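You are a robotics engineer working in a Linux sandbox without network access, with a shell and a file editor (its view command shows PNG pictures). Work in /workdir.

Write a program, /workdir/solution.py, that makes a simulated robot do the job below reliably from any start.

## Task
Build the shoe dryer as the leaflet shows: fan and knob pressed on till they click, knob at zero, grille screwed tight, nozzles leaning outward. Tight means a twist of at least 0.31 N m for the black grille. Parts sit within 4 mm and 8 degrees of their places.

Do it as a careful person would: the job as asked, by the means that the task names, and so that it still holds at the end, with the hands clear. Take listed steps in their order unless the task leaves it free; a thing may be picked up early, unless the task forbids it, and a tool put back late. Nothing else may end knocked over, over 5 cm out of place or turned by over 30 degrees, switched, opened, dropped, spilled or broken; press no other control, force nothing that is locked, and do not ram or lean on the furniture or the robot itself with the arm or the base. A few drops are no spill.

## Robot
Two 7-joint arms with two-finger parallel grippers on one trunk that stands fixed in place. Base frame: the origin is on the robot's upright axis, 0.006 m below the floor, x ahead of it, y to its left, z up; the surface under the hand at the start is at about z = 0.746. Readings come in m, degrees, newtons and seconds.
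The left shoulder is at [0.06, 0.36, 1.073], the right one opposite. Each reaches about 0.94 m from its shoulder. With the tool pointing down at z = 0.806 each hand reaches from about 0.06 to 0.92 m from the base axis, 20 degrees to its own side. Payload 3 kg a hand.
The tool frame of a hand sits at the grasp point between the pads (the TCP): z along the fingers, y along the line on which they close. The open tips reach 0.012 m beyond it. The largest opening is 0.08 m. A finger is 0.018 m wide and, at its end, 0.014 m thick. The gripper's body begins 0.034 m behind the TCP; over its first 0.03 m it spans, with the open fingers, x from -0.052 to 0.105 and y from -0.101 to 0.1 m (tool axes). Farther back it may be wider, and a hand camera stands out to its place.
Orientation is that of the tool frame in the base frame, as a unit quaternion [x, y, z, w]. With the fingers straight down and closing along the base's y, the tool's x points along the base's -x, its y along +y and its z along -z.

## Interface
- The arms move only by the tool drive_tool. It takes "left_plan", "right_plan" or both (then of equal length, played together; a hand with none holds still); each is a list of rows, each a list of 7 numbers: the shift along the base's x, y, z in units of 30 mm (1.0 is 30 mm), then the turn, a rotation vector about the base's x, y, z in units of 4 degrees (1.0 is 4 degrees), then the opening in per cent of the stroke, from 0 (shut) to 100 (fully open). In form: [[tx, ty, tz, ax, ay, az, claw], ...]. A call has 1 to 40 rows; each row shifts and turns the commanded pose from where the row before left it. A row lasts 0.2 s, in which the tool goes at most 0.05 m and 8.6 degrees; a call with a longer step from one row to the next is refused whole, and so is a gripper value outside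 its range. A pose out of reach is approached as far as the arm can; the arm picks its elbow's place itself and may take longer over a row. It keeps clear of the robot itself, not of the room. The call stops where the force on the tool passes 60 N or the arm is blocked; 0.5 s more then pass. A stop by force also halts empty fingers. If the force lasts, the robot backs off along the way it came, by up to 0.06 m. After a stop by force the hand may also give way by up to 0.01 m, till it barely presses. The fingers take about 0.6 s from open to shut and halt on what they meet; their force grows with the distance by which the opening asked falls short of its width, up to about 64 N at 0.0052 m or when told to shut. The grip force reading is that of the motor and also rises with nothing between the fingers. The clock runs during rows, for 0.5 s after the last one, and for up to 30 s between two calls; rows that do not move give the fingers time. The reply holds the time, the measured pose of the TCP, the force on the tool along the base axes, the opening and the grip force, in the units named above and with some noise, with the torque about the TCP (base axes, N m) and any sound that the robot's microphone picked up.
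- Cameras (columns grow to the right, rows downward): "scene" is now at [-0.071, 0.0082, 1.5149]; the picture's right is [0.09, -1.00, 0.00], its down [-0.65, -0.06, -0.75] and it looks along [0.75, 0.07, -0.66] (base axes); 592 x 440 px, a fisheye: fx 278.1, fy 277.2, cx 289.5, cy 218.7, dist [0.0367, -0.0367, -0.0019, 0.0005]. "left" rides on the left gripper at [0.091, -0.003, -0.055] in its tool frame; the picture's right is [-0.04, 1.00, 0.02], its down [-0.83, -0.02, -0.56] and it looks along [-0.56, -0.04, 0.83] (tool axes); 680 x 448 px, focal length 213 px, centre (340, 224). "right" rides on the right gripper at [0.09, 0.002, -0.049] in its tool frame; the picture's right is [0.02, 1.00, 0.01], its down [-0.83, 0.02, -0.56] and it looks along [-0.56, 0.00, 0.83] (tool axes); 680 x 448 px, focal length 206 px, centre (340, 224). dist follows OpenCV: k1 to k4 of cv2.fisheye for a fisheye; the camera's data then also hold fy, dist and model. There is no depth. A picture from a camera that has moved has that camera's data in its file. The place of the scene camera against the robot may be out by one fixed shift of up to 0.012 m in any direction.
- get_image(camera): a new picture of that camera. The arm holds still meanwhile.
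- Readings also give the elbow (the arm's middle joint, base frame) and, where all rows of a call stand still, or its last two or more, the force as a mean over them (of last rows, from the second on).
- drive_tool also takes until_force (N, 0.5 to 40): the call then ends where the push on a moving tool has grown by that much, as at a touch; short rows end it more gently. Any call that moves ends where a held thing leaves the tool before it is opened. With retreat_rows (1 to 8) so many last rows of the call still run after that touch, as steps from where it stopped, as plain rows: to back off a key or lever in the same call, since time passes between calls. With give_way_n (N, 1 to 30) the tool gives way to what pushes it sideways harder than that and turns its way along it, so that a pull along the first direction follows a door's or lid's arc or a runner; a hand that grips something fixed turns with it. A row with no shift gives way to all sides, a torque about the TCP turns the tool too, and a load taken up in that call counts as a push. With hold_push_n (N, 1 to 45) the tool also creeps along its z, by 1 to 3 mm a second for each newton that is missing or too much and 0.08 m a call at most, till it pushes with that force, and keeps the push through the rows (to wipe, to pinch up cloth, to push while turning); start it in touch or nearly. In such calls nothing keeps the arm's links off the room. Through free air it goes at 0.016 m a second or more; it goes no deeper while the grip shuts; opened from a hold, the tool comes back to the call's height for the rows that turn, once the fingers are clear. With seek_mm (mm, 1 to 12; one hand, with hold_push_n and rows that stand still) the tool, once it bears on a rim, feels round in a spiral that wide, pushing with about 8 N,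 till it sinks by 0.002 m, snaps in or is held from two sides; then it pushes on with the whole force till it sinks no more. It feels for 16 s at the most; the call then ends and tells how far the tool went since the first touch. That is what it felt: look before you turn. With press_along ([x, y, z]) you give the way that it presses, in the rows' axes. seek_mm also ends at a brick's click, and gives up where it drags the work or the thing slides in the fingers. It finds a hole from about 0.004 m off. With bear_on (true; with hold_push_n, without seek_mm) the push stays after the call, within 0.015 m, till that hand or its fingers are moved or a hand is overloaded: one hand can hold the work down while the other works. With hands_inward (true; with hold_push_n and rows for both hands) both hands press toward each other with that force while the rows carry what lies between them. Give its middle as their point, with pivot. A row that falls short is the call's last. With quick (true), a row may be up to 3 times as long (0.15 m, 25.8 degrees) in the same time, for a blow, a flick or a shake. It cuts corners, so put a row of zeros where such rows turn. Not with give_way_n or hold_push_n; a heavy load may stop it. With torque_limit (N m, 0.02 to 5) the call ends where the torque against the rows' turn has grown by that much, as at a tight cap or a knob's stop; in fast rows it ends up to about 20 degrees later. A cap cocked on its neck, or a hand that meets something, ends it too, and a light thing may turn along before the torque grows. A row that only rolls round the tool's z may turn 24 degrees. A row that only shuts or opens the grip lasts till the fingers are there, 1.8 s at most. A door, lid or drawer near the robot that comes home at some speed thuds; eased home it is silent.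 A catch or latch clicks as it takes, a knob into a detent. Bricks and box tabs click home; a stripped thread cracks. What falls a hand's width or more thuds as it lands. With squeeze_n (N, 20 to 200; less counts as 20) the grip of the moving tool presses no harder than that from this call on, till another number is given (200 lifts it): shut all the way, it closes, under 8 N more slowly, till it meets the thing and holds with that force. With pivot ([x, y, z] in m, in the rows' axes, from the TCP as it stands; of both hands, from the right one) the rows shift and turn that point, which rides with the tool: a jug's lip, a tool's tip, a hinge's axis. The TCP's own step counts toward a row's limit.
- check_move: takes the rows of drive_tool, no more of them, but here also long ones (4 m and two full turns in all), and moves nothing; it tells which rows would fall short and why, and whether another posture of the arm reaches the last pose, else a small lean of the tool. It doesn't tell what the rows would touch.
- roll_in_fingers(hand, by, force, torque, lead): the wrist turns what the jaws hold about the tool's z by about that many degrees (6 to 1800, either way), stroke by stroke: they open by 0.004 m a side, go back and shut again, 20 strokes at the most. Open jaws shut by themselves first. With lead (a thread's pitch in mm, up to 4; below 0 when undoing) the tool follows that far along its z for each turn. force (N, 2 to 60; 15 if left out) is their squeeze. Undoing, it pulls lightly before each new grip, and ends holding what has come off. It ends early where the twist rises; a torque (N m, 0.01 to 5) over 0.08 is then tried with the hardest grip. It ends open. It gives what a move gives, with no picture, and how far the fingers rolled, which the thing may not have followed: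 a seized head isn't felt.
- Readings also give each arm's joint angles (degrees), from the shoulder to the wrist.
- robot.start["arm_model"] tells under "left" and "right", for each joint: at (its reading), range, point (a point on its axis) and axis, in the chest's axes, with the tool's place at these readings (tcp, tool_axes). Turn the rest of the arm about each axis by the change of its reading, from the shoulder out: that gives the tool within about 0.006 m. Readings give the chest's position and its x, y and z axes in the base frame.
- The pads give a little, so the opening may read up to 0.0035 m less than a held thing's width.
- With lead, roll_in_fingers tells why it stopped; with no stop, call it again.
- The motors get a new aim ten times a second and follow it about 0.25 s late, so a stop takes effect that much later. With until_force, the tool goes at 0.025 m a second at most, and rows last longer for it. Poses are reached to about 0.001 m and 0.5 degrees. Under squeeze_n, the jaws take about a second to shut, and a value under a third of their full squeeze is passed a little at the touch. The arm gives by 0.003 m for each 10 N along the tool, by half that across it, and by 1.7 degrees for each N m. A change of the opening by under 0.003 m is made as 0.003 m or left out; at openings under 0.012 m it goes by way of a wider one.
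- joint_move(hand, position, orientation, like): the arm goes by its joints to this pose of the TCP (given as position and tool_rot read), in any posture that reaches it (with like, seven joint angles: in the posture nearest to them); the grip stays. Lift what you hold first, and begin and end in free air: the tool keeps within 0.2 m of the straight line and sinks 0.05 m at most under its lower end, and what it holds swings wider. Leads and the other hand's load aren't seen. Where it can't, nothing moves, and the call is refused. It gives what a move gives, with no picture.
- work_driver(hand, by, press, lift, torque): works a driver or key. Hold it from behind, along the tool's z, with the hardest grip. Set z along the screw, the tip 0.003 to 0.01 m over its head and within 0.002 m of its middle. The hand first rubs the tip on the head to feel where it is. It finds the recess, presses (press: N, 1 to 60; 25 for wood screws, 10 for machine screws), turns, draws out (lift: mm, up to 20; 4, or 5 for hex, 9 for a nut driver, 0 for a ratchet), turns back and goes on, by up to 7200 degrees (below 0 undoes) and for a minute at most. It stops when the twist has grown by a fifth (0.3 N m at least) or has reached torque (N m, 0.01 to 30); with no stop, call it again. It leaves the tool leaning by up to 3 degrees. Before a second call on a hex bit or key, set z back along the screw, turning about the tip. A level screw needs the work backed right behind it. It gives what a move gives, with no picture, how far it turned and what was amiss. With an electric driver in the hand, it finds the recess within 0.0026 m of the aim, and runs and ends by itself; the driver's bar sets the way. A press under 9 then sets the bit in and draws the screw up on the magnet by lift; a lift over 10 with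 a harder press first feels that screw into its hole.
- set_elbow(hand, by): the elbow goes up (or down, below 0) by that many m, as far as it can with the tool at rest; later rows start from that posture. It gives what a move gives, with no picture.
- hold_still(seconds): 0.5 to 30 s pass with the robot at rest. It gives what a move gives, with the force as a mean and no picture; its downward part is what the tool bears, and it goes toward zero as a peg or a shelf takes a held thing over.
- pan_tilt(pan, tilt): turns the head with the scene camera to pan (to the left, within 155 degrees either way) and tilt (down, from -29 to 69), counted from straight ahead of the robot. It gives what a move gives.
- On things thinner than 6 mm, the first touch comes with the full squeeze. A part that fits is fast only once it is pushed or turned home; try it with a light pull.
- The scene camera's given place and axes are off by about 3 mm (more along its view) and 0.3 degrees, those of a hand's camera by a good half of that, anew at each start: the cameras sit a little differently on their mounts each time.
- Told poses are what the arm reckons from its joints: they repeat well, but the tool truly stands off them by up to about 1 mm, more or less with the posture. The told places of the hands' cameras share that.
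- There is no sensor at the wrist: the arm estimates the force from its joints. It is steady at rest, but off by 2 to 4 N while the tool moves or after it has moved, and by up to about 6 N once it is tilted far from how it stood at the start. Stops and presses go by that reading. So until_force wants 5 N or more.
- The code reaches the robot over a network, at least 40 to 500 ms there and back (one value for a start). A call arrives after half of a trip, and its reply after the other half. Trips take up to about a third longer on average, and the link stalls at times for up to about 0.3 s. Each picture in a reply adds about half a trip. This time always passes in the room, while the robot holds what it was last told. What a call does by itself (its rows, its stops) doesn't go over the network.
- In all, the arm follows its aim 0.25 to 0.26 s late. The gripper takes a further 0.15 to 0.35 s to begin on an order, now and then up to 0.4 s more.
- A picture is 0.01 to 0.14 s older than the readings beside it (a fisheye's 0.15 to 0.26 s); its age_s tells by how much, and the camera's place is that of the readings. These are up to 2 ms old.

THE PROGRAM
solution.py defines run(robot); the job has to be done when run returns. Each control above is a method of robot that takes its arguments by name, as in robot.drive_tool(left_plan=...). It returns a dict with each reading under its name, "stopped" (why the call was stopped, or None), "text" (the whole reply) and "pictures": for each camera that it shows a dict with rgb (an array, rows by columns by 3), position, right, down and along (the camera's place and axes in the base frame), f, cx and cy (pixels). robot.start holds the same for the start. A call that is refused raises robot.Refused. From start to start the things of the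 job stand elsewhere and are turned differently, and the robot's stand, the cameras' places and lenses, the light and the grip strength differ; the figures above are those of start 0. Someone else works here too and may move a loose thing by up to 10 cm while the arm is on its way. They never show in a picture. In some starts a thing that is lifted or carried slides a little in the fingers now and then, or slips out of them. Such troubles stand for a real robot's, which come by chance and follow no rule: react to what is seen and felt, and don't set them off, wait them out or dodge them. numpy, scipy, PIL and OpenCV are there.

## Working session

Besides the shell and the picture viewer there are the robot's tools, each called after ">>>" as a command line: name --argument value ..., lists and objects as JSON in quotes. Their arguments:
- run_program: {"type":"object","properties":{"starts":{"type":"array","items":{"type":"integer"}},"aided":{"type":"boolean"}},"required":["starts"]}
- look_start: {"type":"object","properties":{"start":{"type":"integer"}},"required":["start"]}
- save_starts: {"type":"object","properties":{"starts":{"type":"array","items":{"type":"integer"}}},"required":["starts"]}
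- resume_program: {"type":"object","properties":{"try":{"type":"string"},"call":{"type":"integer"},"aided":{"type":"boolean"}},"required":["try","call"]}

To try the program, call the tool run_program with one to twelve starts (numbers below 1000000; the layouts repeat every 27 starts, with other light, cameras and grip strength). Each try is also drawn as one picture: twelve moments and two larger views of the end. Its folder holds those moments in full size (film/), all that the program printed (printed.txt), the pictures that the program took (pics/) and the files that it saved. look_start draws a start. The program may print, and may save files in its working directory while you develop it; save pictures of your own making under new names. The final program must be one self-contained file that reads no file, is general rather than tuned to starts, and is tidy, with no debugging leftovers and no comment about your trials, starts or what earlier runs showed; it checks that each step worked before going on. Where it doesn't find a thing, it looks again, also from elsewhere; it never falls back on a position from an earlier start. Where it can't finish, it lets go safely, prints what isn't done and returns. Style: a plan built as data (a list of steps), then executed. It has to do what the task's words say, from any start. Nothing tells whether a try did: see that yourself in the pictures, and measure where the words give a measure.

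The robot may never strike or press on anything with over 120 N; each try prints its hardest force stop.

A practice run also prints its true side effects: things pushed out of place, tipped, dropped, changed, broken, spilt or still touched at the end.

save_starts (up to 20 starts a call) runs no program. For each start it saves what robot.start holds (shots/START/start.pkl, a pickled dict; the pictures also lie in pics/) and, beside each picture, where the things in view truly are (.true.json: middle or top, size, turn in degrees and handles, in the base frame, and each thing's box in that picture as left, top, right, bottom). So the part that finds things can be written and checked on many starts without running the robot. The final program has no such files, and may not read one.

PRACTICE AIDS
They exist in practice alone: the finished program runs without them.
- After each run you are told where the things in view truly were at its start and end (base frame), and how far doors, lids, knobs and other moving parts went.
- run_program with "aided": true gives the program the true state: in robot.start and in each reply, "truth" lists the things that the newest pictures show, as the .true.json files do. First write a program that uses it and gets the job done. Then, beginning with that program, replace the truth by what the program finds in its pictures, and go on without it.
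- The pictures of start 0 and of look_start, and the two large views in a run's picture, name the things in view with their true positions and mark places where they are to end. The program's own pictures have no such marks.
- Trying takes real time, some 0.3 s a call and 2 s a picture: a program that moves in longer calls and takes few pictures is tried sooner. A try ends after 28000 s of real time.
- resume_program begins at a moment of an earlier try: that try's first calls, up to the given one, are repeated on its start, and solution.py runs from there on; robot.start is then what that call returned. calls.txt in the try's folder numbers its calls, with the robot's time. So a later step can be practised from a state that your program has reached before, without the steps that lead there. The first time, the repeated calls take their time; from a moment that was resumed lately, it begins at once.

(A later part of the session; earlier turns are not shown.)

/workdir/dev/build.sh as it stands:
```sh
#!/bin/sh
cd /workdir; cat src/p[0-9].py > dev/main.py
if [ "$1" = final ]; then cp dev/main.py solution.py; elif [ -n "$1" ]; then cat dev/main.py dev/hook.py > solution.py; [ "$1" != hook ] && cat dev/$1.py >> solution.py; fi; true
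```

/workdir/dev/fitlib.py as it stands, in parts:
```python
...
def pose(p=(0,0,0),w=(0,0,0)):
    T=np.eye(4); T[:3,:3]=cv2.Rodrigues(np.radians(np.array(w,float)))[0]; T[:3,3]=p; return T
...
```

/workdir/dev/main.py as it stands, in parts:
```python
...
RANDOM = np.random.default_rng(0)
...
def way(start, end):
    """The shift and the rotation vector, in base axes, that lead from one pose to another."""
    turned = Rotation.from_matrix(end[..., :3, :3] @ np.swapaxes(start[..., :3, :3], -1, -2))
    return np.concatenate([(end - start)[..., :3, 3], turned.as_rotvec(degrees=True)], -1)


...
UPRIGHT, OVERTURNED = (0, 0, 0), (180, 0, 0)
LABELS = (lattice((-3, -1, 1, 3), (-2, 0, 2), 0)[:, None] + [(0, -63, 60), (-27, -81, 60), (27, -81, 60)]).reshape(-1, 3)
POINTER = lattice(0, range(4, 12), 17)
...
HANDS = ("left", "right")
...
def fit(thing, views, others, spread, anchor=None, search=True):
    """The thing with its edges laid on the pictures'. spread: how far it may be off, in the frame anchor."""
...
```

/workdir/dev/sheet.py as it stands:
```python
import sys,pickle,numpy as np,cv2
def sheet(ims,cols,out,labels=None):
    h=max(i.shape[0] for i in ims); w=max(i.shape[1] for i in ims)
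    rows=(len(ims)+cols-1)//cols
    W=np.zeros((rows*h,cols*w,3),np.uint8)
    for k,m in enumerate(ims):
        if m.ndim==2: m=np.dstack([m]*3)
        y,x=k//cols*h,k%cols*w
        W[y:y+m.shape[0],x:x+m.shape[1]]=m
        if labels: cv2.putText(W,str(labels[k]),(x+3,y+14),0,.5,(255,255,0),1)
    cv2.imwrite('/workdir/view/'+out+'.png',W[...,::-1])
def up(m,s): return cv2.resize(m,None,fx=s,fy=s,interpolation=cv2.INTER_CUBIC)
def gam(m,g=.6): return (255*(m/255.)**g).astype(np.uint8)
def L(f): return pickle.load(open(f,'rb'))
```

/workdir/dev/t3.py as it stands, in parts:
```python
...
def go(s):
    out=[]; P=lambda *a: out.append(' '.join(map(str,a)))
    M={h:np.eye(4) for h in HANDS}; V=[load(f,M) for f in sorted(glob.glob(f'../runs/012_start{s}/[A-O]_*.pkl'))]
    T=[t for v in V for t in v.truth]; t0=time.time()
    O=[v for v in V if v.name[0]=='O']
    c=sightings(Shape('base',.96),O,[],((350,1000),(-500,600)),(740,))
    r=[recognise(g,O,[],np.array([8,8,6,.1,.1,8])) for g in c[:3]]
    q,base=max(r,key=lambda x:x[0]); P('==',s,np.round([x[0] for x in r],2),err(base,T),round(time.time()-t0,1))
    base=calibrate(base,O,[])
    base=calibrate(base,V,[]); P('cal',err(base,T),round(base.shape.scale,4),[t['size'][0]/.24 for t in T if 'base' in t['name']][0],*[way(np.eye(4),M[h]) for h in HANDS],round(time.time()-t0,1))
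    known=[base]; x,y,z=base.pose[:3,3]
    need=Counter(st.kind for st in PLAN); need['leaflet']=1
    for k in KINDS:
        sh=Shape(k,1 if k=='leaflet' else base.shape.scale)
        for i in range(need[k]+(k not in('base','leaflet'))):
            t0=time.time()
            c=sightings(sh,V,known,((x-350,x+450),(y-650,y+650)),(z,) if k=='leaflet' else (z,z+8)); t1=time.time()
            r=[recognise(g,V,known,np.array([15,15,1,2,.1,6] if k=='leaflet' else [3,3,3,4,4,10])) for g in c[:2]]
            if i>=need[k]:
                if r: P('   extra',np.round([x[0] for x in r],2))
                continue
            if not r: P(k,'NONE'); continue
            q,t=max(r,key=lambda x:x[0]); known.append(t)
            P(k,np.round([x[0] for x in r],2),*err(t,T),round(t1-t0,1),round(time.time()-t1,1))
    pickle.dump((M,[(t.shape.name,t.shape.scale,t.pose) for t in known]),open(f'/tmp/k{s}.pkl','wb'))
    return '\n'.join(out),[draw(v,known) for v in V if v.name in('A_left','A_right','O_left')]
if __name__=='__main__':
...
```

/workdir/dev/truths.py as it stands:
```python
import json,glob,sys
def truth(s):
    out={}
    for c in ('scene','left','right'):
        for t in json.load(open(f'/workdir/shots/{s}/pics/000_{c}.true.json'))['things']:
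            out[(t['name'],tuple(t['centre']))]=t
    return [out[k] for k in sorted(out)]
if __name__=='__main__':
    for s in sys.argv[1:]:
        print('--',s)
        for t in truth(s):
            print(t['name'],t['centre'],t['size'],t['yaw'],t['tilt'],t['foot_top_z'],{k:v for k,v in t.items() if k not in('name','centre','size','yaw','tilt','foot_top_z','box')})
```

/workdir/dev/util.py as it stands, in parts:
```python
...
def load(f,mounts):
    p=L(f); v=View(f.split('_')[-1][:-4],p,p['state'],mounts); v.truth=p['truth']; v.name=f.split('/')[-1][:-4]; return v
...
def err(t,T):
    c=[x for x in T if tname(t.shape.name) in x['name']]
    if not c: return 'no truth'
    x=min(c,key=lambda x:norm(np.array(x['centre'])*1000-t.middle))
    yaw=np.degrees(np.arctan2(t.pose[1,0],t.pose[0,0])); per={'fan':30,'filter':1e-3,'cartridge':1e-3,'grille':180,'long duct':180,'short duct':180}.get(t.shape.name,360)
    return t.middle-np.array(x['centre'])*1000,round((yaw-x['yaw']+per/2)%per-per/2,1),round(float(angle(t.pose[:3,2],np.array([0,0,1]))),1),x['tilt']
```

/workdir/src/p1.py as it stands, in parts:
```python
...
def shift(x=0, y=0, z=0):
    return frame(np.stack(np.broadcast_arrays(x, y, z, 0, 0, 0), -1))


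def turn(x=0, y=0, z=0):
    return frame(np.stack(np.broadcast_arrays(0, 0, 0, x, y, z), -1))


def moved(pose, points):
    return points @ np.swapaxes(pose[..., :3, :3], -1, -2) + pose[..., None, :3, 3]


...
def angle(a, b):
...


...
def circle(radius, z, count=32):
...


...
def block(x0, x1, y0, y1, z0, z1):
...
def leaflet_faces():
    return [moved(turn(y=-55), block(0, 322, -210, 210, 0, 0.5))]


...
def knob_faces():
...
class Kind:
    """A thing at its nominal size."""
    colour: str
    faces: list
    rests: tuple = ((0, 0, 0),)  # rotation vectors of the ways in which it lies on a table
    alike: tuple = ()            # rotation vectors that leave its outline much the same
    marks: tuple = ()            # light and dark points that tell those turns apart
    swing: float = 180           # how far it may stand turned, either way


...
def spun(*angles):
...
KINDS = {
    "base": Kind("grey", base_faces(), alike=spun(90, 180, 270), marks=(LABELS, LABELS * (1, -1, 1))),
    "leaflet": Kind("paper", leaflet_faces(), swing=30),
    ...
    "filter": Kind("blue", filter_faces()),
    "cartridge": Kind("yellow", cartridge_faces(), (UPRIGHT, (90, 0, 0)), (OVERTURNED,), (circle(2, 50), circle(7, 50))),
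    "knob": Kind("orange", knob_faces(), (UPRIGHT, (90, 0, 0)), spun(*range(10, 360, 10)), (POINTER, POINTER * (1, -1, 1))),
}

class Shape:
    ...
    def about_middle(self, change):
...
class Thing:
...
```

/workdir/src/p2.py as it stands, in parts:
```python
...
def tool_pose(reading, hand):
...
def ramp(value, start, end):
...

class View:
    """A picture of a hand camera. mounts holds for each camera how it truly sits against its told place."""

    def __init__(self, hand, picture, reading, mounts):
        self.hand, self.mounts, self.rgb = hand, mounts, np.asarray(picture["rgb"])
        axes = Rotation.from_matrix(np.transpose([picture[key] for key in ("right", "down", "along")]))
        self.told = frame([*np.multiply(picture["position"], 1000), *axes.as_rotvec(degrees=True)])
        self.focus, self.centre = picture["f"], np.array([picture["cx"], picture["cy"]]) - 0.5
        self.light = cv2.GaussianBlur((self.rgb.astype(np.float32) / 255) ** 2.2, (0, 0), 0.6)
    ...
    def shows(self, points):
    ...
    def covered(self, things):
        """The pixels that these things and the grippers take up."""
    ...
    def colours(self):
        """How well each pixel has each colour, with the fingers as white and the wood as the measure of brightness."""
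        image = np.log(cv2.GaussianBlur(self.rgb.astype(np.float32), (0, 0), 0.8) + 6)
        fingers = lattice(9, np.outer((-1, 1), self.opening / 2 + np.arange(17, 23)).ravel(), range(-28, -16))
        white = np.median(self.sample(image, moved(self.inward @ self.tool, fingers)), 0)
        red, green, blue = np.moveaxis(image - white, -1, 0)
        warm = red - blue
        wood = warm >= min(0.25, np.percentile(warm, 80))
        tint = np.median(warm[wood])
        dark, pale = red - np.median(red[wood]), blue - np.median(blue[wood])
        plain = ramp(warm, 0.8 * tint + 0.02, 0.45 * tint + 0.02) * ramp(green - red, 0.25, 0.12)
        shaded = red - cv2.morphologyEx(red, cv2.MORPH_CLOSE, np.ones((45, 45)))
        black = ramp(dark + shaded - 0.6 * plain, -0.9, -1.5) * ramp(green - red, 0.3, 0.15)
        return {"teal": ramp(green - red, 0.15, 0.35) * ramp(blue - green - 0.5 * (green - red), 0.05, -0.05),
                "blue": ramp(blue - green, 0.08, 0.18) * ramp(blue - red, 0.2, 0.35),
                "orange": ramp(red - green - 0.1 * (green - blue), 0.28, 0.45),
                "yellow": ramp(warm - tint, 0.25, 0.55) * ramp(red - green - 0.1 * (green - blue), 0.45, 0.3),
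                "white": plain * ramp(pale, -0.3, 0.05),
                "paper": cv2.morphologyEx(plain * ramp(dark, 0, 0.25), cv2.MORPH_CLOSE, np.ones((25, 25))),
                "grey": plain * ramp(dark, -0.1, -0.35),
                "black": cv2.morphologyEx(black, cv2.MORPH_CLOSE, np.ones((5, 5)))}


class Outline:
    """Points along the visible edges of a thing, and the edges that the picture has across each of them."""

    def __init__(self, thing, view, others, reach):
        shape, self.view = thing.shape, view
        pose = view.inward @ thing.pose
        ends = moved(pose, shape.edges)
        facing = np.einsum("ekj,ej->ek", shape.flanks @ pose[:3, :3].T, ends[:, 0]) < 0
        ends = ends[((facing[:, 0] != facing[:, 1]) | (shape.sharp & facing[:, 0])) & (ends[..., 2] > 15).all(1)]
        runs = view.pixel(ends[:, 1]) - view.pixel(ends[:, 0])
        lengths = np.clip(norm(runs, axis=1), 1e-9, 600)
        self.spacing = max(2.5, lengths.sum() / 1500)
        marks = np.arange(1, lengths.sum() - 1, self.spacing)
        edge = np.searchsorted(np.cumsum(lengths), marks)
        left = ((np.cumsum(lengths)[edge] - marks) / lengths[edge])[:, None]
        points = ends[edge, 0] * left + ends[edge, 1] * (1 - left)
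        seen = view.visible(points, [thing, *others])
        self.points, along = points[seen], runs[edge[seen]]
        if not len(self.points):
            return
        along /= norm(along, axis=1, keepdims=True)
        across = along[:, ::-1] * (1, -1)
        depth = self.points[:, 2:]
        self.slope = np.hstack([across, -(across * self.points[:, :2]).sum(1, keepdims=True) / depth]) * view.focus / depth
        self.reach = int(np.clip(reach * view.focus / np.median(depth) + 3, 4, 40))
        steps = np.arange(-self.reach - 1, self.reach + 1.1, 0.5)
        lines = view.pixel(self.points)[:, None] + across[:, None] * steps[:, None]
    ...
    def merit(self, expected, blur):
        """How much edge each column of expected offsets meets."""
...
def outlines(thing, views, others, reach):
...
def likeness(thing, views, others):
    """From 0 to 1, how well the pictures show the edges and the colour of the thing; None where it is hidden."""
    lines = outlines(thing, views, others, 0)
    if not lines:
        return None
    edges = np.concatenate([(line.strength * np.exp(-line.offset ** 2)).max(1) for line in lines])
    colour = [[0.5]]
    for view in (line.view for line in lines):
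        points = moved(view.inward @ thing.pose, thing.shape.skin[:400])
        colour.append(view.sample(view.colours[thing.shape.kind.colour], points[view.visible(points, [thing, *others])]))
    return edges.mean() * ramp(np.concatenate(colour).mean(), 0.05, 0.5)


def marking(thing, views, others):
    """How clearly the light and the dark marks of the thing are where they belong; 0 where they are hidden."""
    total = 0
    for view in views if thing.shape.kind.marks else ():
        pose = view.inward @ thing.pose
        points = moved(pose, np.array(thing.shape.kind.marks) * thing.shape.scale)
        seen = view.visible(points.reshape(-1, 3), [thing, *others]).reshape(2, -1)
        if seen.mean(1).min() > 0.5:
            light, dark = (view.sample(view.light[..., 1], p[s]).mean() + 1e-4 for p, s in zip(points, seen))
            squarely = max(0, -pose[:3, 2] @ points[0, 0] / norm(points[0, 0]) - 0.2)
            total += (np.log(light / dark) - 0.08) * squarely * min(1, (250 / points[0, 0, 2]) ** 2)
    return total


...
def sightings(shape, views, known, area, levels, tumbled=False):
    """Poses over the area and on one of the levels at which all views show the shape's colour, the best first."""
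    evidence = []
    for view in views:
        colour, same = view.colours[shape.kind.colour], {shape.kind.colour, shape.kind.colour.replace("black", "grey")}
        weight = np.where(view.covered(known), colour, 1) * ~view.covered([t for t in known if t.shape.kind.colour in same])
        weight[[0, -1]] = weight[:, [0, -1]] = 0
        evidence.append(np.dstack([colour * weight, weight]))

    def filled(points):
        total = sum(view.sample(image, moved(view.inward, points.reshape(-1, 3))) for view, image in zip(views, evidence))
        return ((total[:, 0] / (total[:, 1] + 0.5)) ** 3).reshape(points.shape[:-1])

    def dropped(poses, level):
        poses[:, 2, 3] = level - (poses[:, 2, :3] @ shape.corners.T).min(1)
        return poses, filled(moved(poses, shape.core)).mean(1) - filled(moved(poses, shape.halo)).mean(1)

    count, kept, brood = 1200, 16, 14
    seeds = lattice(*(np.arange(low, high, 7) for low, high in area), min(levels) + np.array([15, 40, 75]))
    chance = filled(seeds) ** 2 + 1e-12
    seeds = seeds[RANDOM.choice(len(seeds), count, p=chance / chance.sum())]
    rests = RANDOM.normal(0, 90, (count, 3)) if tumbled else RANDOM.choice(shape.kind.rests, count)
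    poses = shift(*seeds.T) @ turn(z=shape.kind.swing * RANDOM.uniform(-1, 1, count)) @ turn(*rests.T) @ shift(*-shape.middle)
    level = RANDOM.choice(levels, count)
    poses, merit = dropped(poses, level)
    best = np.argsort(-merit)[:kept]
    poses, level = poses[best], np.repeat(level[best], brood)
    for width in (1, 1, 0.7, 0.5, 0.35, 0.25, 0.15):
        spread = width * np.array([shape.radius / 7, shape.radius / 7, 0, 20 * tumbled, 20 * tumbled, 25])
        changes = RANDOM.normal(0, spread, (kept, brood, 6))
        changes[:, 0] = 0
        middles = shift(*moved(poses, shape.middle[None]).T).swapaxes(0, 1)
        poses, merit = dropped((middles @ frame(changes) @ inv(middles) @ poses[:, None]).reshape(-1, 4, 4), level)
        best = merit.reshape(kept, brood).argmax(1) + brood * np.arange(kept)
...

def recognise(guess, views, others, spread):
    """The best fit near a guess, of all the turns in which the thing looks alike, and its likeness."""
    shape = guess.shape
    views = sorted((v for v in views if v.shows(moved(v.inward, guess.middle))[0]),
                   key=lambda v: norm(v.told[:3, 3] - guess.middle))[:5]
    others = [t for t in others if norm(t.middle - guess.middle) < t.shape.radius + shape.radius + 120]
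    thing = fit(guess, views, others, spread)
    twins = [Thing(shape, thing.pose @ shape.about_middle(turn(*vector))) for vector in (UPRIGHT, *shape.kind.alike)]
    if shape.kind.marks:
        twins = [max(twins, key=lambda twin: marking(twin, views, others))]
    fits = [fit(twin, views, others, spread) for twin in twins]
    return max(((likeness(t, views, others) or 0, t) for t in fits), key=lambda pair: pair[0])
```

View /workdir/view/a.png

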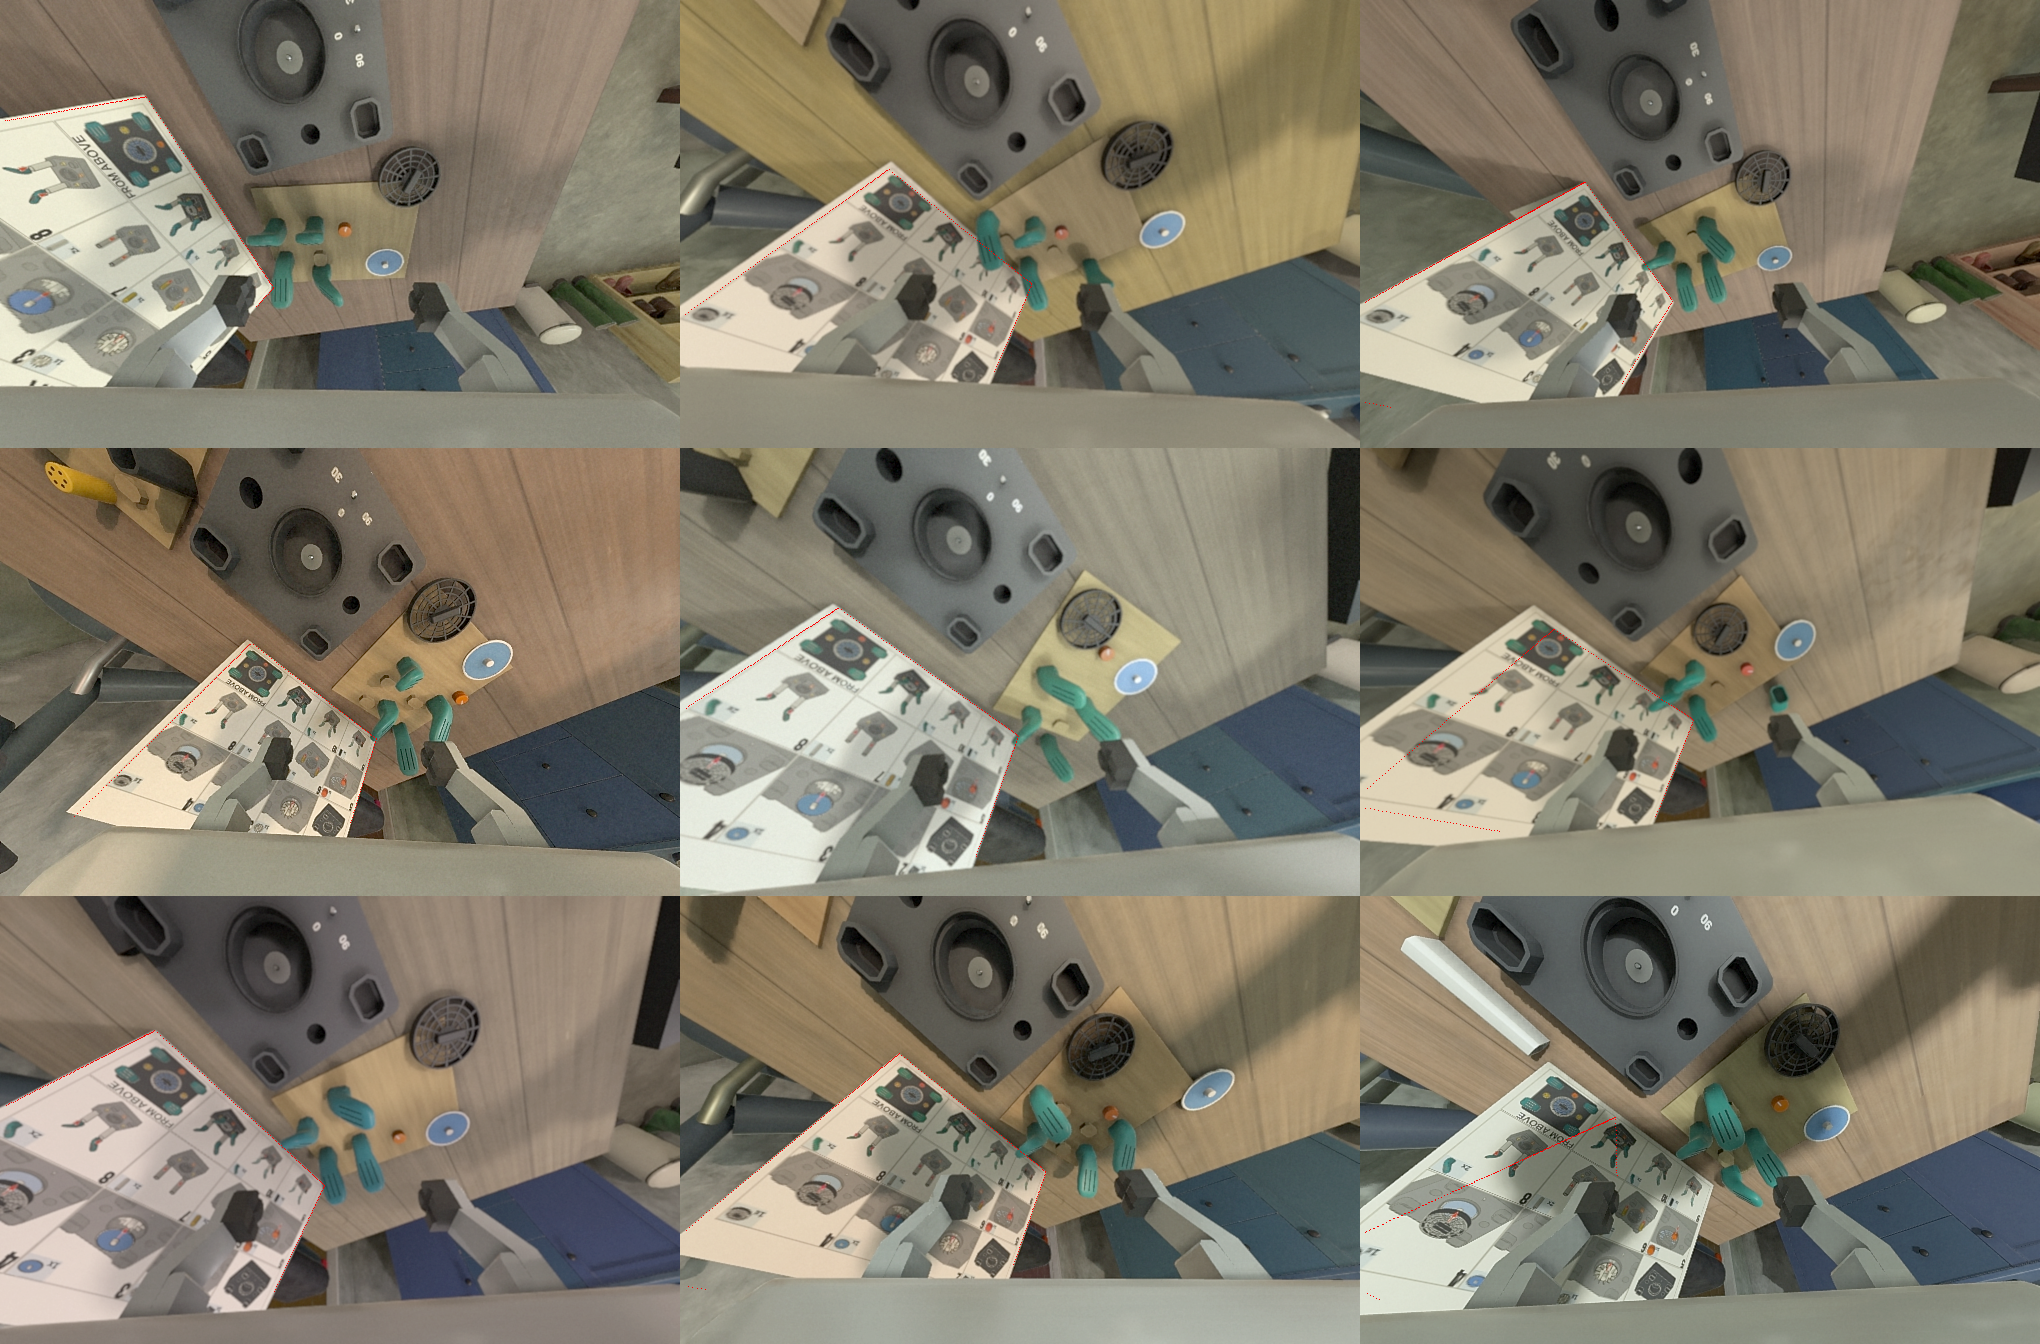

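```bash
cd /workdir/src; cat > ../dev/ed.py <<'E'
def ed(f,*pairs):
    f='/workdir/src/'+f+'.py' if '/' not in f else f
    s=open(f).read()
    for a,b in zip(pairs[::2],pairs[1::2]):
        assert s.count(a)==1,(s.count(a),a)
        s=s.replace(a,b)
    open(f,'w').write(s)
def between(f,a,b,new):
    f='/workdir/src/'+f+'.py'; s=open(f).read(); assert s.count(a)==1,(s.count(a),a)
    i=s.index(a); j=s.index(b,i+1) if b else len(s)
    open(f,'w').write(s[:i]+new+s[j:])
E
cd ../dev; python - <<'E'
from ed import *
ed('p1','moved(turn(y=-55), block(0, 322, -210, 210, 0, 0.5))','moved(turn(y=-60), block(0, 322, -210, 210, 0, 0.5))',
'''    marks: tuple = ()            # light and dark points that tell those turns apart''','''    marks: tuple = ()            # light points, dark points and the rotation vectors that they alone tell apart''',
'alike=spun(90, 180, 270), marks=(LABELS, LABELS * (1, -1, 1))','alike=spun(90), marks=(LABELS, LABELS * (1, -1, 1), spun(180))',
'(OVERTURNED,), (circle(2, 50), circle(7, 50))','\n                      marks=(circle(2, 50), circle(7, 50), (OVERTURNED,))',
'spun(*range(10, 360, 10)), (POINTER, POINTER * (1, -1, 1))','\n                 marks=(POINTER, POINTER * (1, -1, 1), spun(*range(10, 360, 10)))')
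ed('p2','for view in views if thing.shape.kind.marks else ():','for view in views:','np.array(thing.shape.kind.marks)','np.array(thing.shape.kind.marks[:2])')
between('p2','    thing = fit(guess, views, others, spread)',None,'''
    def twins(thing, turns):
        return [Thing(shape, thing.pose @ shape.about_middle(turn(*vector))) for vector in (UPRIGHT, *turns)]

    def best_of(things):
        return max(((likeness(thing, views, others) or 0, thing) for thing in things), key=lambda pair: pair[0])

    first = fit(guess, views, others, spread)
    thing = best_of([first] + [fit(twin, views, others, spread) for twin in twins(first, shape.kind.alike)])[1]
    if shape.kind.marks:
        thing = max(twins(thing, shape.kind.marks[2]), key=lambda twin: marking(twin, views, others))
    return best_of([thing, fit(thing, views, others, np.divide(spread, 2))])
''')
ed('./t3.py',"c=sightings(sh,V,known","W=O if k=='leaflet' else V; c=sightings(sh,W,known","recognise(g,V,known,np.array([15,15,1,2,.1,6]","recognise(g,W,known,np.array([20,20,3,.3,.3,6]","if k=='leaflet' else (z,z+8)","if k=='leaflet' else (z,z+8)",
"P(k,np.round([x[0] for x in r],2),*err(t,T),round(t1-t0,1),round(time.time()-t1,1))","""e=err(t,T) if k!='leaflet' else (0,0,0,0)
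            if norm(e[0])>2.5 or abs(e[2]-e[3])>3 or (abs(e[1])>4 and e[3]<45): P('   !!',k,np.round([x[0] for x in r],2),*e,'\\n')
            else: out[-1]+=f' {k[:4]} {q:.2f}'""","if r: P('   extra',np.round([x[0] for x in r],2))","if r: out[-1]+=' (%.2f)'%max(x[0] for x in r)","known=[base];","P(''); known=[base];","in('A_left','A_right','O_left')","in('O_left',)")
E
./build.sh; python t3.py 2 23 4 5 8 9 12 16 24 | grep -v ^cal
```

```text
== 2 [0.44 0.1 ] (array([ 6.47,  2.56, -5.58]), np.float64(-0.5), 0.2, 0) 0.7
 leaf 0.84 fan 0.63 (0.41) long 0.72
   !! long duct [0.34 0.34] [225.72 509.81 -58.13] 55.2 88.7 0 
 (0.65) nozz 0.61 nozz 0.59 nozz 0.56 nozz 0.52 (0.05) gril 0.55 (0.12) shor 0.58
   !! short duct [0.51 0.84] [186.53 447.83 -22.83] 20.3 81.1 0 
 (0.51) filt 0.84 (0.17) cart 0.78 cart 0.67
   !! knob [0.71 0.48] [ 0.15  0.47 -0.24] 3.4 4.4 0 
 (0.00)
== 23 [0.48] (array([-1.32, -4.59,  5.6 ]), np.float64(0.8), 0.7, 0) 0.4
 leaf 0.73 fan 0.69 (0.18) long 0.78 long 0.70 (0.37) nozz 0.52 nozz 0.54 nozz 0.57 nozz 0.47 (0.06) gril 0.39 (0.26) shor 0.64 shor 0.51 (0.28) filt 0.77 (0.22) cart 0.73 cart 0.70
   !! knob [0.3  0.38] [ 0.6   1.23 -2.24] -84.7 104.4 0 
 (0.03)
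== 4 [0.56] (array([ 3.54, -4.42, -5.69]), np.float64(-0.1), 0.2, 0) 0.4
 leaf 0.86 fan 0.69 (0.27) long 0.69 long 0.67 (0.34) nozz 0.57 nozz 0.59 nozz 0.61 nozz 0.56 (0.05) gril 0.49 (0.20) shor 0.59 shor 0.56 (0.27) filt 0.83 (0.18) cart 0.75 cart 0.74 (0.01)
   !! knob [0.64 0.49] [-0.41  0.93 -0.36] 4.3 3.4 0 
 (0.02)
== 5 [0.41] (array([-3.7 ,  2.45,  7.33]), np.float64(0.4), 0.2, 0) 0.4
 leaf 0.78 fan 0.57 (0.25) long 0.69 long 0.67 (0.37) nozz 0.62 nozz 0.62 nozz 0.65 nozz 0.59 (0.07) gril 0.54 (0.06) shor 0.51 shor 0.46 (0.29) filt 0.87 (0.17) cart 0.71 cart 0.68 (0.00)
   !! knob [0.74 0.39] [-0.34 -0.69  0.28] -5.1 5.0 0 
 (0.00)
== 8 [0.5] (array([ 4.75,  2.35, -6.39]), np.float64(-0.7), 0.3, 0) 0.4
 leaf 0.81 fan 0.52 (0.16)
   !! long duct [0.53 0.11] [-0.03  1.16 -2.71] -0.1 0.1 0 

   !! long duct [0.49 0.15] [ 0.64  0.61 -3.16] 0.2 0.3 0 
 (0.33) nozz 0.59 nozz 0.59 nozz 0.56 nozz 0.50 (0.08)
   !! grille [0.1  0.04] [ 266.84 -413.55  -13.51] 42.7 6.0 0 
 (0.26) shor 0.46 shor 0.42 (0.33) filt 0.80 (0.16) cart 0.61
   !! cartridge [0.54] [ 0.79  0.69 -2.92] -0.0 85.3 90 
 (0.06)
   !! knob [0.3  0.39] [-0.38  0.59 -1.63] 102.4 106.9 0 
 (0.00)
== 9 [0.49 0.12] (array([0.35, 0.58, 0.77]), np.float64(0.2), 0.3, 0) 0.8
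 leaf 0.84 fan 0.63 (0.42) long 0.66 long 0.66 (0.19) nozz 0.55 nozz 0.57 nozz 0.53 nozz 0.51 (0.02) gril 0.26 (0.10) shor 0.59 shor 0.54 (0.21) filt 0.80 (0.21) cart 0.77 cart 0.73 (0.13)
   !! knob [0.65 0.36] [ 0.36  0.08 -0.71] -6.5 4.1 0 
 (0.00)
== 12 [0.36] (array([1.73, 1.67, 0.91]), np.float64(0.1), 0.1, 0) 0.4
 leaf 0.74 fan 0.59 (0.19)
   !! long duct [0.66 0.48] [ 2.16  1.39 -0.88] -0.5 0.2 0 

   !! long duct [0.48 0.28] [187.76 404.49 -55.28] 42.3 88.6 0 
 (0.68) nozz 0.62 nozz 0.56 nozz 0.57 nozz 0.53 (0.11) gril 0.39 (0.01)
   !! short duct [0.61 0.2 ] [102.25 272.08   0.16] 29.5 83.5 90 
 shor 0.52 (0.45) filt 0.83 (0.23) cart 0.77 cart 0.74 (0.09)
   !! knob [0.4 0.4] [ 0.82  0.59 -1.44] -93.9 104.1 0 
 (0.01)
== 16 [0.54 0.11 0.16] (array([-0.69,  0.52,  0.95]), np.float64(0.4), 0.5, 0) 1.0
 leaf 0.20
   !! fan [0.16 0.18] [377.49 293.12   1.96] -14.7 9.7 0 
 (0.70)
   !! long duct [0.29 0.2 ] [ 27.89 352.88   7.93] -49.7 5.5 0 
 long 0.76 (0.67) nozz 0.57 nozz 0.52 nozz 0.56 nozz 0.58 (0.02) gril 0.38 (0.26) shor 0.61 shor 0.55 (0.55) filt 0.79 (0.29) cart 0.77 cart 0.75
   !! knob [0.65 0.35] [ 0.35  0.15 -0.31] -4.5 2.9 0 
 (0.00)
== 24 [0.4  0.04 0.1 ] (array([-4.17, -1.5 ,  4.17]), np.float64(-0.1), 0.2, 0) 0.9
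 leaf 0.68 fan 0.44 (0.21)
   !! long duct [0.55 0.59] [-35.25 434.97 -10.63] 5.1 91.0 90 
 long 0.55 (0.48) nozz 0.54 nozz 0.52 nozz 0.56
   !! nozzle [0.49 0.18] [ 0.16  0.58 -0.7 ] -4.2 1.5 0 
 (0.02) gril 0.45 (0.22) shor 0.44 shor 0.41 (0.53) filt 0.85 (0.21) cart 0.68
   !! cartridge [0.65] [ 0.87 -0.32  0.48] 0.0 5.0 0 
 (0.00)
   !! knob [0.31 0.33] [-0.16 -0.95 -2.36] 169.8 102.9 0 
 (0.00)
```

```bash
cd /workdir/dev; python - <<'E'
from ed import *
between('p2','        shaded = red','class Outline','''        sunk = red - closed(red, 45)
        black = ramp(dark + 1.5 * sunk - 0.6 * plain, -0.7, -1.4) * ramp(green - red, 0.3, 0.15)
        printed = ramp(cv2.morphologyEx(green, cv2.MORPH_GRADIENT, np.ones((13, 13))), 0.2, 0.4)
        reddish = red - green - 0.1 * (green - blue)
        return {"teal": ramp(green - red, 0.15, 0.35) * ramp(blue - green - 0.5 * (green - red), 0.05, -0.05),
                "blue": ramp(blue - green, 0.08, 0.18) * ramp(blue - red, 0.2, 0.35),
                "orange": ramp(reddish, 0.28, 0.45),
                "yellow": ramp(warm - tint, 0.25, 0.55) * ramp(reddish, 0.45, 0.3),
                "white": plain * ramp(pale, -0.3, 0.05),
                "paper": closed(plain * printed * ramp(pale, -0.1, 0.25), 21),
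                "grey": plain * ramp(dark, -0.1, -0.35),
                "black": closed(black, 5)}


''')
ed('p2','class View:','''def closed(image, size):
    return cv2.morphologyEx(image, cv2.MORPH_CLOSE, np.ones((size, size)))


class View:''')
E
./build.sh; cat > t2.py <<'E'
from util import *
ims=[]
for s,n in [(8,'A_left'),(8,'B_left'),(8,'C_left'),(8,'D_left'),(8,'E_left'),(9,'B_left'),(16,'O_left'),(16,'O_right'),(24,'O_left'),(24,'D_right')]:
    v=load(f'../runs/012_start{s}/{n}.pkl',{h:np.eye(4) for h in HANDS})
    ims+=[up(v.rgb,.7),up((255*np.dstack([v.colours[k] for k in('black','paper','white')])).astype(np.uint8),.7)]
sheet(ims,4,'a')
E
python t2.py
```

```text
(no output)
```

View /workdir/view/a.png

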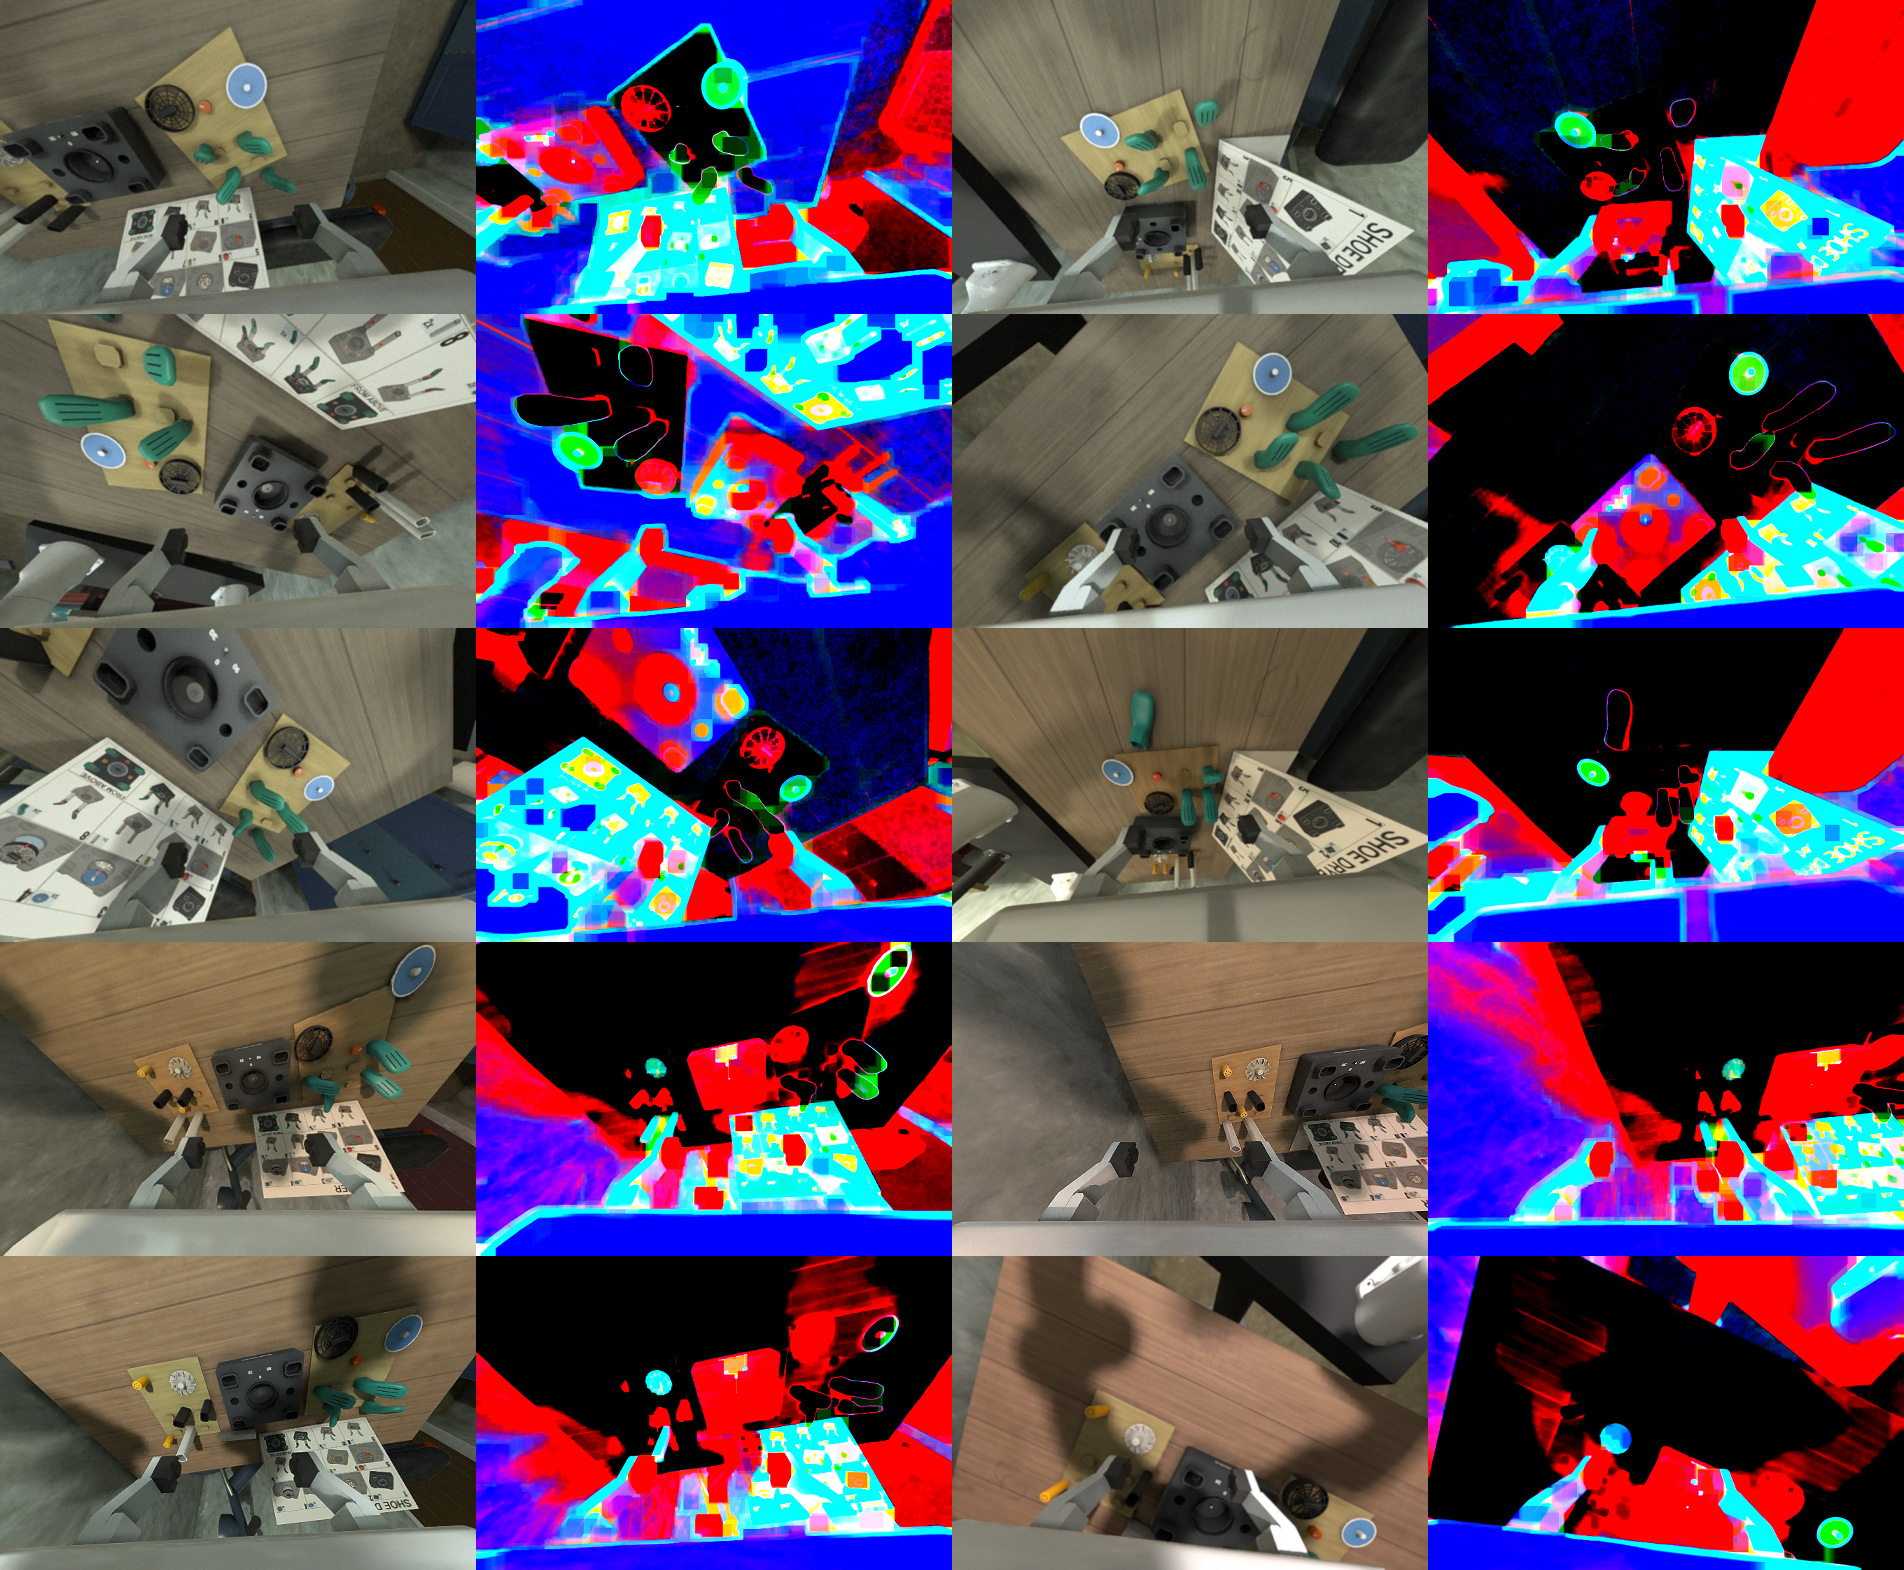

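```bash
cd /workdir/dev; python - <<'E'
from ed import *
ed('p2','''wood = warm >= min(0.25, np.percentile(warm, 80))
        tint = np.median(warm[wood])''','''wood = warm >= np.clip(0.12, *np.percentile(warm, (45, 85)))
        tint = max(0.12, np.median(warm[wood]))''',
'''        colour, same = view.colours[shape.kind.colour], {shape.kind.colour, shape.kind.colour.replace("black", "grey")}
        weight = np.where(view.covered(known), colour, 1) * ~view.covered([t for t in known if t.shape.kind.colour in same])
''','''        colour = view.colours[shape.kind.colour]
        weight = np.where(view.covered(known), colour, 1) * ~view.covered(confusing)
''','''    evidence = []
''','''    plain = ("white", "paper", "grey", "black")
    confusing = [t for t in known if t.shape.kind.colour in (plain if shape.kind.colour in plain else shape.kind.colour)]
    evidence = []
''',
'''    rests = RANDOM.normal(0, 90, (count, 3)) if tumbled else RANDOM.choice(shape.kind.rests, count)
''','''    rests = RANDOM.normal(0, 90, (count, 3)) if tumbled else np.resize(shape.kind.rests, (count, 3))
''','count, kept, brood = 1200, 16, 14','count, kept, brood = 1440, 24, 12',
'best = np.argsort(-merit)[:kept]','best = merit.reshape(-1, kept).argmax(0) * kept + np.arange(kept)',
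'''        self.points, along = points[seen], runs[edge[seen]]
''','''        self.points, self.hidden, along = points[seen], view.shows(points[~seen]).sum(), runs[edge[seen]]
''','''    lines = outlines(thing, views, others, 0)
    if not lines:
        return None
''','''    lines = outlines(thing, views, others, 0)
    if sum(len(line.points) for line in lines) <= 0.3 * sum(len(line.points) for line in outlines(thing, views, [], 0)):
        return None
''','''    return best_of([thing, fit(thing, views, others, np.divide(spread, 2))])
''','''    score, thing = best_of([thing, fit(thing, views, others, np.divide(spread, 2))])
    flat_score, flat = best_of([fit(levelled(thing), views, others, (1, 1, 1, 0, 0, 3), search=False)])
    return (flat_score, flat) if flat_score > score - 0.04 else (score, thing)
''','def recognise(','''def levelled(thing):
    """The thing tipped about its middle into the nearest way in which it rests on a table."""
    ups = turn(*np.transpose(thing.shape.kind.rests))[:, 2, :3] @ thing.pose[:3, :3].T
    up = max((*ups, *-ups), key=lambda axis: axis[2])
    tip = np.cross(up, (0, 0, 1))
    tip *= angle(up, np.eye(3)[2]) / (norm(tip) + 1e-12) * (up[2] > 0.98)
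    return Thing(thing.shape, shift(*thing.middle) @ turn(*tip) @ shift(*-thing.middle) @ thing.pose)


def recognise(''')
ed('p2','self.points, self.hidden, along = points[seen], view.shows(points[~seen]).sum(), runs[edge[seen]]','self.points, along = points[seen], runs[edge[seen]]')
ed('p1','''knob_faces(), (UPRIGHT, (90, 0, 0)), 
                 marks''','knob_faces(), marks','(UPRIGHT, (90, 0, 0)), \n','(UPRIGHT, (90, 0, 0)),\n')
ed('./t3.py','for g in c[:2]]','for g in c[:3]]')
E
./build.sh; time python t3.py 2 23 4 5 8 9 12 16 24 | grep -v ^cal
```

```text
== 2 [0.44 0.11] (array([ 6.36,  2.17, -5.4 ]), np.float64(-0.5), 0.0, 0) 0.8
 leaf 0.84 fan 0.63 (0.11) long 0.72 long 0.65 (0.36) nozz 0.61 nozz 0.57 nozz 0.56 nozz 0.50 (0.06) gril 0.55 (0.09) shor 0.58 shor 0.51 (0.31) filt 0.84 (0.18) cart 0.76 cart 0.74 knob 0.70 (0.00)
== 23 [0.46 0.46 0.05] (array([-1.83, -4.1 ,  5.95]), np.float64(0.5), 0.0, 0) 1.2
 leaf 0.73 fan 0.69 (0.16) long 0.79 long 0.70 (0.39) nozz 0.56 nozz 0.49 nozz 0.52 nozz 0.44 (0.02) gril 0.43 (0.47) shor 0.63 shor 0.51 (0.42) filt 0.77 (0.19) cart 0.73 cart 0.67
   !! knob [0.59 0.58] [-0.13  0.53 -0.36] 5.2 0.0 0 
 (0.00)
== 4 [0.56 0.16] (array([ 3.45, -4.4 , -5.66]), np.float64(-0.1), 0.0, 0) 0.8
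 leaf 0.91 fan 0.69 (0.10) long 0.69 long 0.67 (0.31) nozz 0.60 nozz 0.54 nozz 0.60 nozz 0.60 (0.03) gril 0.49 (0.09) shor 0.59 shor 0.56 (0.24) filt 0.83 (0.19) cart 0.75 cart 0.74 (0.04) knob 0.64 (0.00)
== 5 [0.4] (array([-3.68,  2.28,  7.37]), np.float64(0.5), 0.0, 0) 0.5
 leaf 0.78 fan 0.57 (0.09) long 0.71 long 0.66 (0.27) nozz 0.62 nozz 0.57 nozz 0.62 nozz 0.58 (0.04) gril 0.54 (0.17) shor 0.50 shor 0.46 (0.23) filt 0.88 (0.17) cart 0.70 cart 0.66 (0.00) knob 0.72 (0.08)
== 8 [0.5] (array([ 4.79,  2.39, -6.36]), np.float64(-0.7), 0.0, 0) 0.5
 leaf 0.80 fan 0.51 (0.05)
   !! long duct [0.53 0.49 0.15] [-0.05  1.16 -2.84] -0.0 0.0 0 

   !! long duct [0.49 0.18 0.  ] [ 0.72  0.47 -3.04] -0.1 0.0 0 
 (0.13) nozz 0.57 nozz 0.58 nozz 0.54 nozz 0.49 (0.03) gril 0.34 (0.09) shor 0.46 shor 0.43 (0.24) filt 0.79 (0.19) cart 0.60
   !! cartridge [0.52 0.23 0.25] [ 1.18  1.62 -4.21] -0.0 90.0 90 
 (0.03) knob 0.48 (0.00)
== 9 [0.47 0.11 0.14] (array([0.48, 0.72, 0.67]), np.float64(0.2), 0.0, 0) 1.2
 leaf 0.86 fan 0.62 (0.09) long 0.66 long 0.70 (0.25) nozz 0.53 nozz 0.54 nozz 0.51 nozz 0.50 (0.01)
   !! grille [0.26 0.22 0.22] [-0.12  0.55 -2.54] -0.4 0.0 0 
 (0.10) shor 0.58 shor 0.53 (0.22) filt 0.81 (0.25) cart 0.76 cart 0.72 (0.12) knob 0.65 (0.00)
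== 12 [0.35] (array([1.71, 1.64, 0.86]), np.float64(0.1), 0.0, 0) 0.6
 leaf 0.74 fan 0.59 (0.05) long 0.67 long 0.66 (0.16) nozz 0.59 nozz 0.56 nozz 0.54 nozz 0.53 (0.02)
   !! grille [0.36 0.36 0.29] [ 0.64  0.05 -0.1 ] 0.9 0.0 6 
 (0.17) shor 0.67 shor 0.56 (0.29) filt 0.82 (0.31) cart 0.75 cart 0.74 (0.14) knob 0.63 (0.00)
== 16 [0.52 0.06] (array([-0.53,  0.56,  0.67]), np.float64(0.5), 0.0, 0) 0.8
 leaf 0.92 fan 0.69 (0.20) long 0.75 long 0.67 (0.42) nozz 0.50 nozz 0.57 nozz 0.53 nozz 0.58 (0.04) gril 0.38 (0.35) shor 0.61 shor 0.55 (0.24) filt 0.79 (0.29) cart 0.76 cart 0.75 (0.01) knob 0.66 (0.12)
== 24 [0.4] (array([-4.38, -1.54,  4.37]), np.float64(-0.1), 0.0, 0) 0.5
 leaf 0.68 fan 0.44 (0.13) long 0.69 long 0.55 (0.32) nozz 0.54 nozz 0.51 nozz 0.45 nozz 0.51 (0.05) gril 0.45 (0.35) shor 0.44 shor 0.41 (0.37) filt 0.85 (0.21) cart 0.69
   !! cartridge [0.65 0.28 0.23] [ 0.71 -0.23  0.38] -0.0 4.9 0 
 (0.00) knob 0.72 (0.00)
real	2m34.761s
user	4m35.228s
sys	0m2.730s
```

```bash
cd /workdir/dev; df -h /workdir | tail -1; du -sh ../runs; ls ../runs/012_start2/pics | head -8; ls ../runs/005_start0/pics | wc -l; python - <<'E'
from util import *
A=[]
for s in range(27):
    st=L(f'../shots/{s}/start.pkl'); A.append(np.concatenate([np.concatenate([st[h+'_position'],way(turn(y=180),tool_pose(st,h))[3:],st[h+'_joint angles']]) for h in HANDS]))
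A=np.array(A); print(A.min(0).reshape(2,-1),A.max(0).reshape(2,-1),sep='\n')
p=L('../runs/012_start2/O_left.pkl')
for f in sorted(glob.glob('../runs/012_start2/pics/*left*.png'))[:2]: print(f,abs(cv2.imread(f)[...,::-1].astype(int)-p['rgb']).max())
E
```

```text
/dev/vda        252G  2.0G   80G   3% /
394M	../runs
000_left.json
000_left.png
000_right.json
000_right.png
000_scene.json
000_scene.png
003_left.json
003_left.png
98
[[  0.27   0.11   1.    -0.11  -0.11  -0.23 -60.9  -38.9   -2.1   98.7   -1.4   49.7  -60.4 ]
 [  0.41  -0.31   1.01  -0.11  -0.23  -0.23   3.1  -28.3    0.6  106.1   -0.7   51.4    5.5 ]]
[[  0.65   0.72   1.11   0.11   0.11   0.11  19.4   14.     8.3  150.9    2.3   69.4   24.3 ]
 [  0.64  -0.     1.11   0.23   0.11   0.23  34.4    7.9   19.4  153.7    3.3   66.7   40.3 ]]
../runs/012_start2/pics/000_left.png 247
../runs/012_start2/pics/003_left.png 0
```

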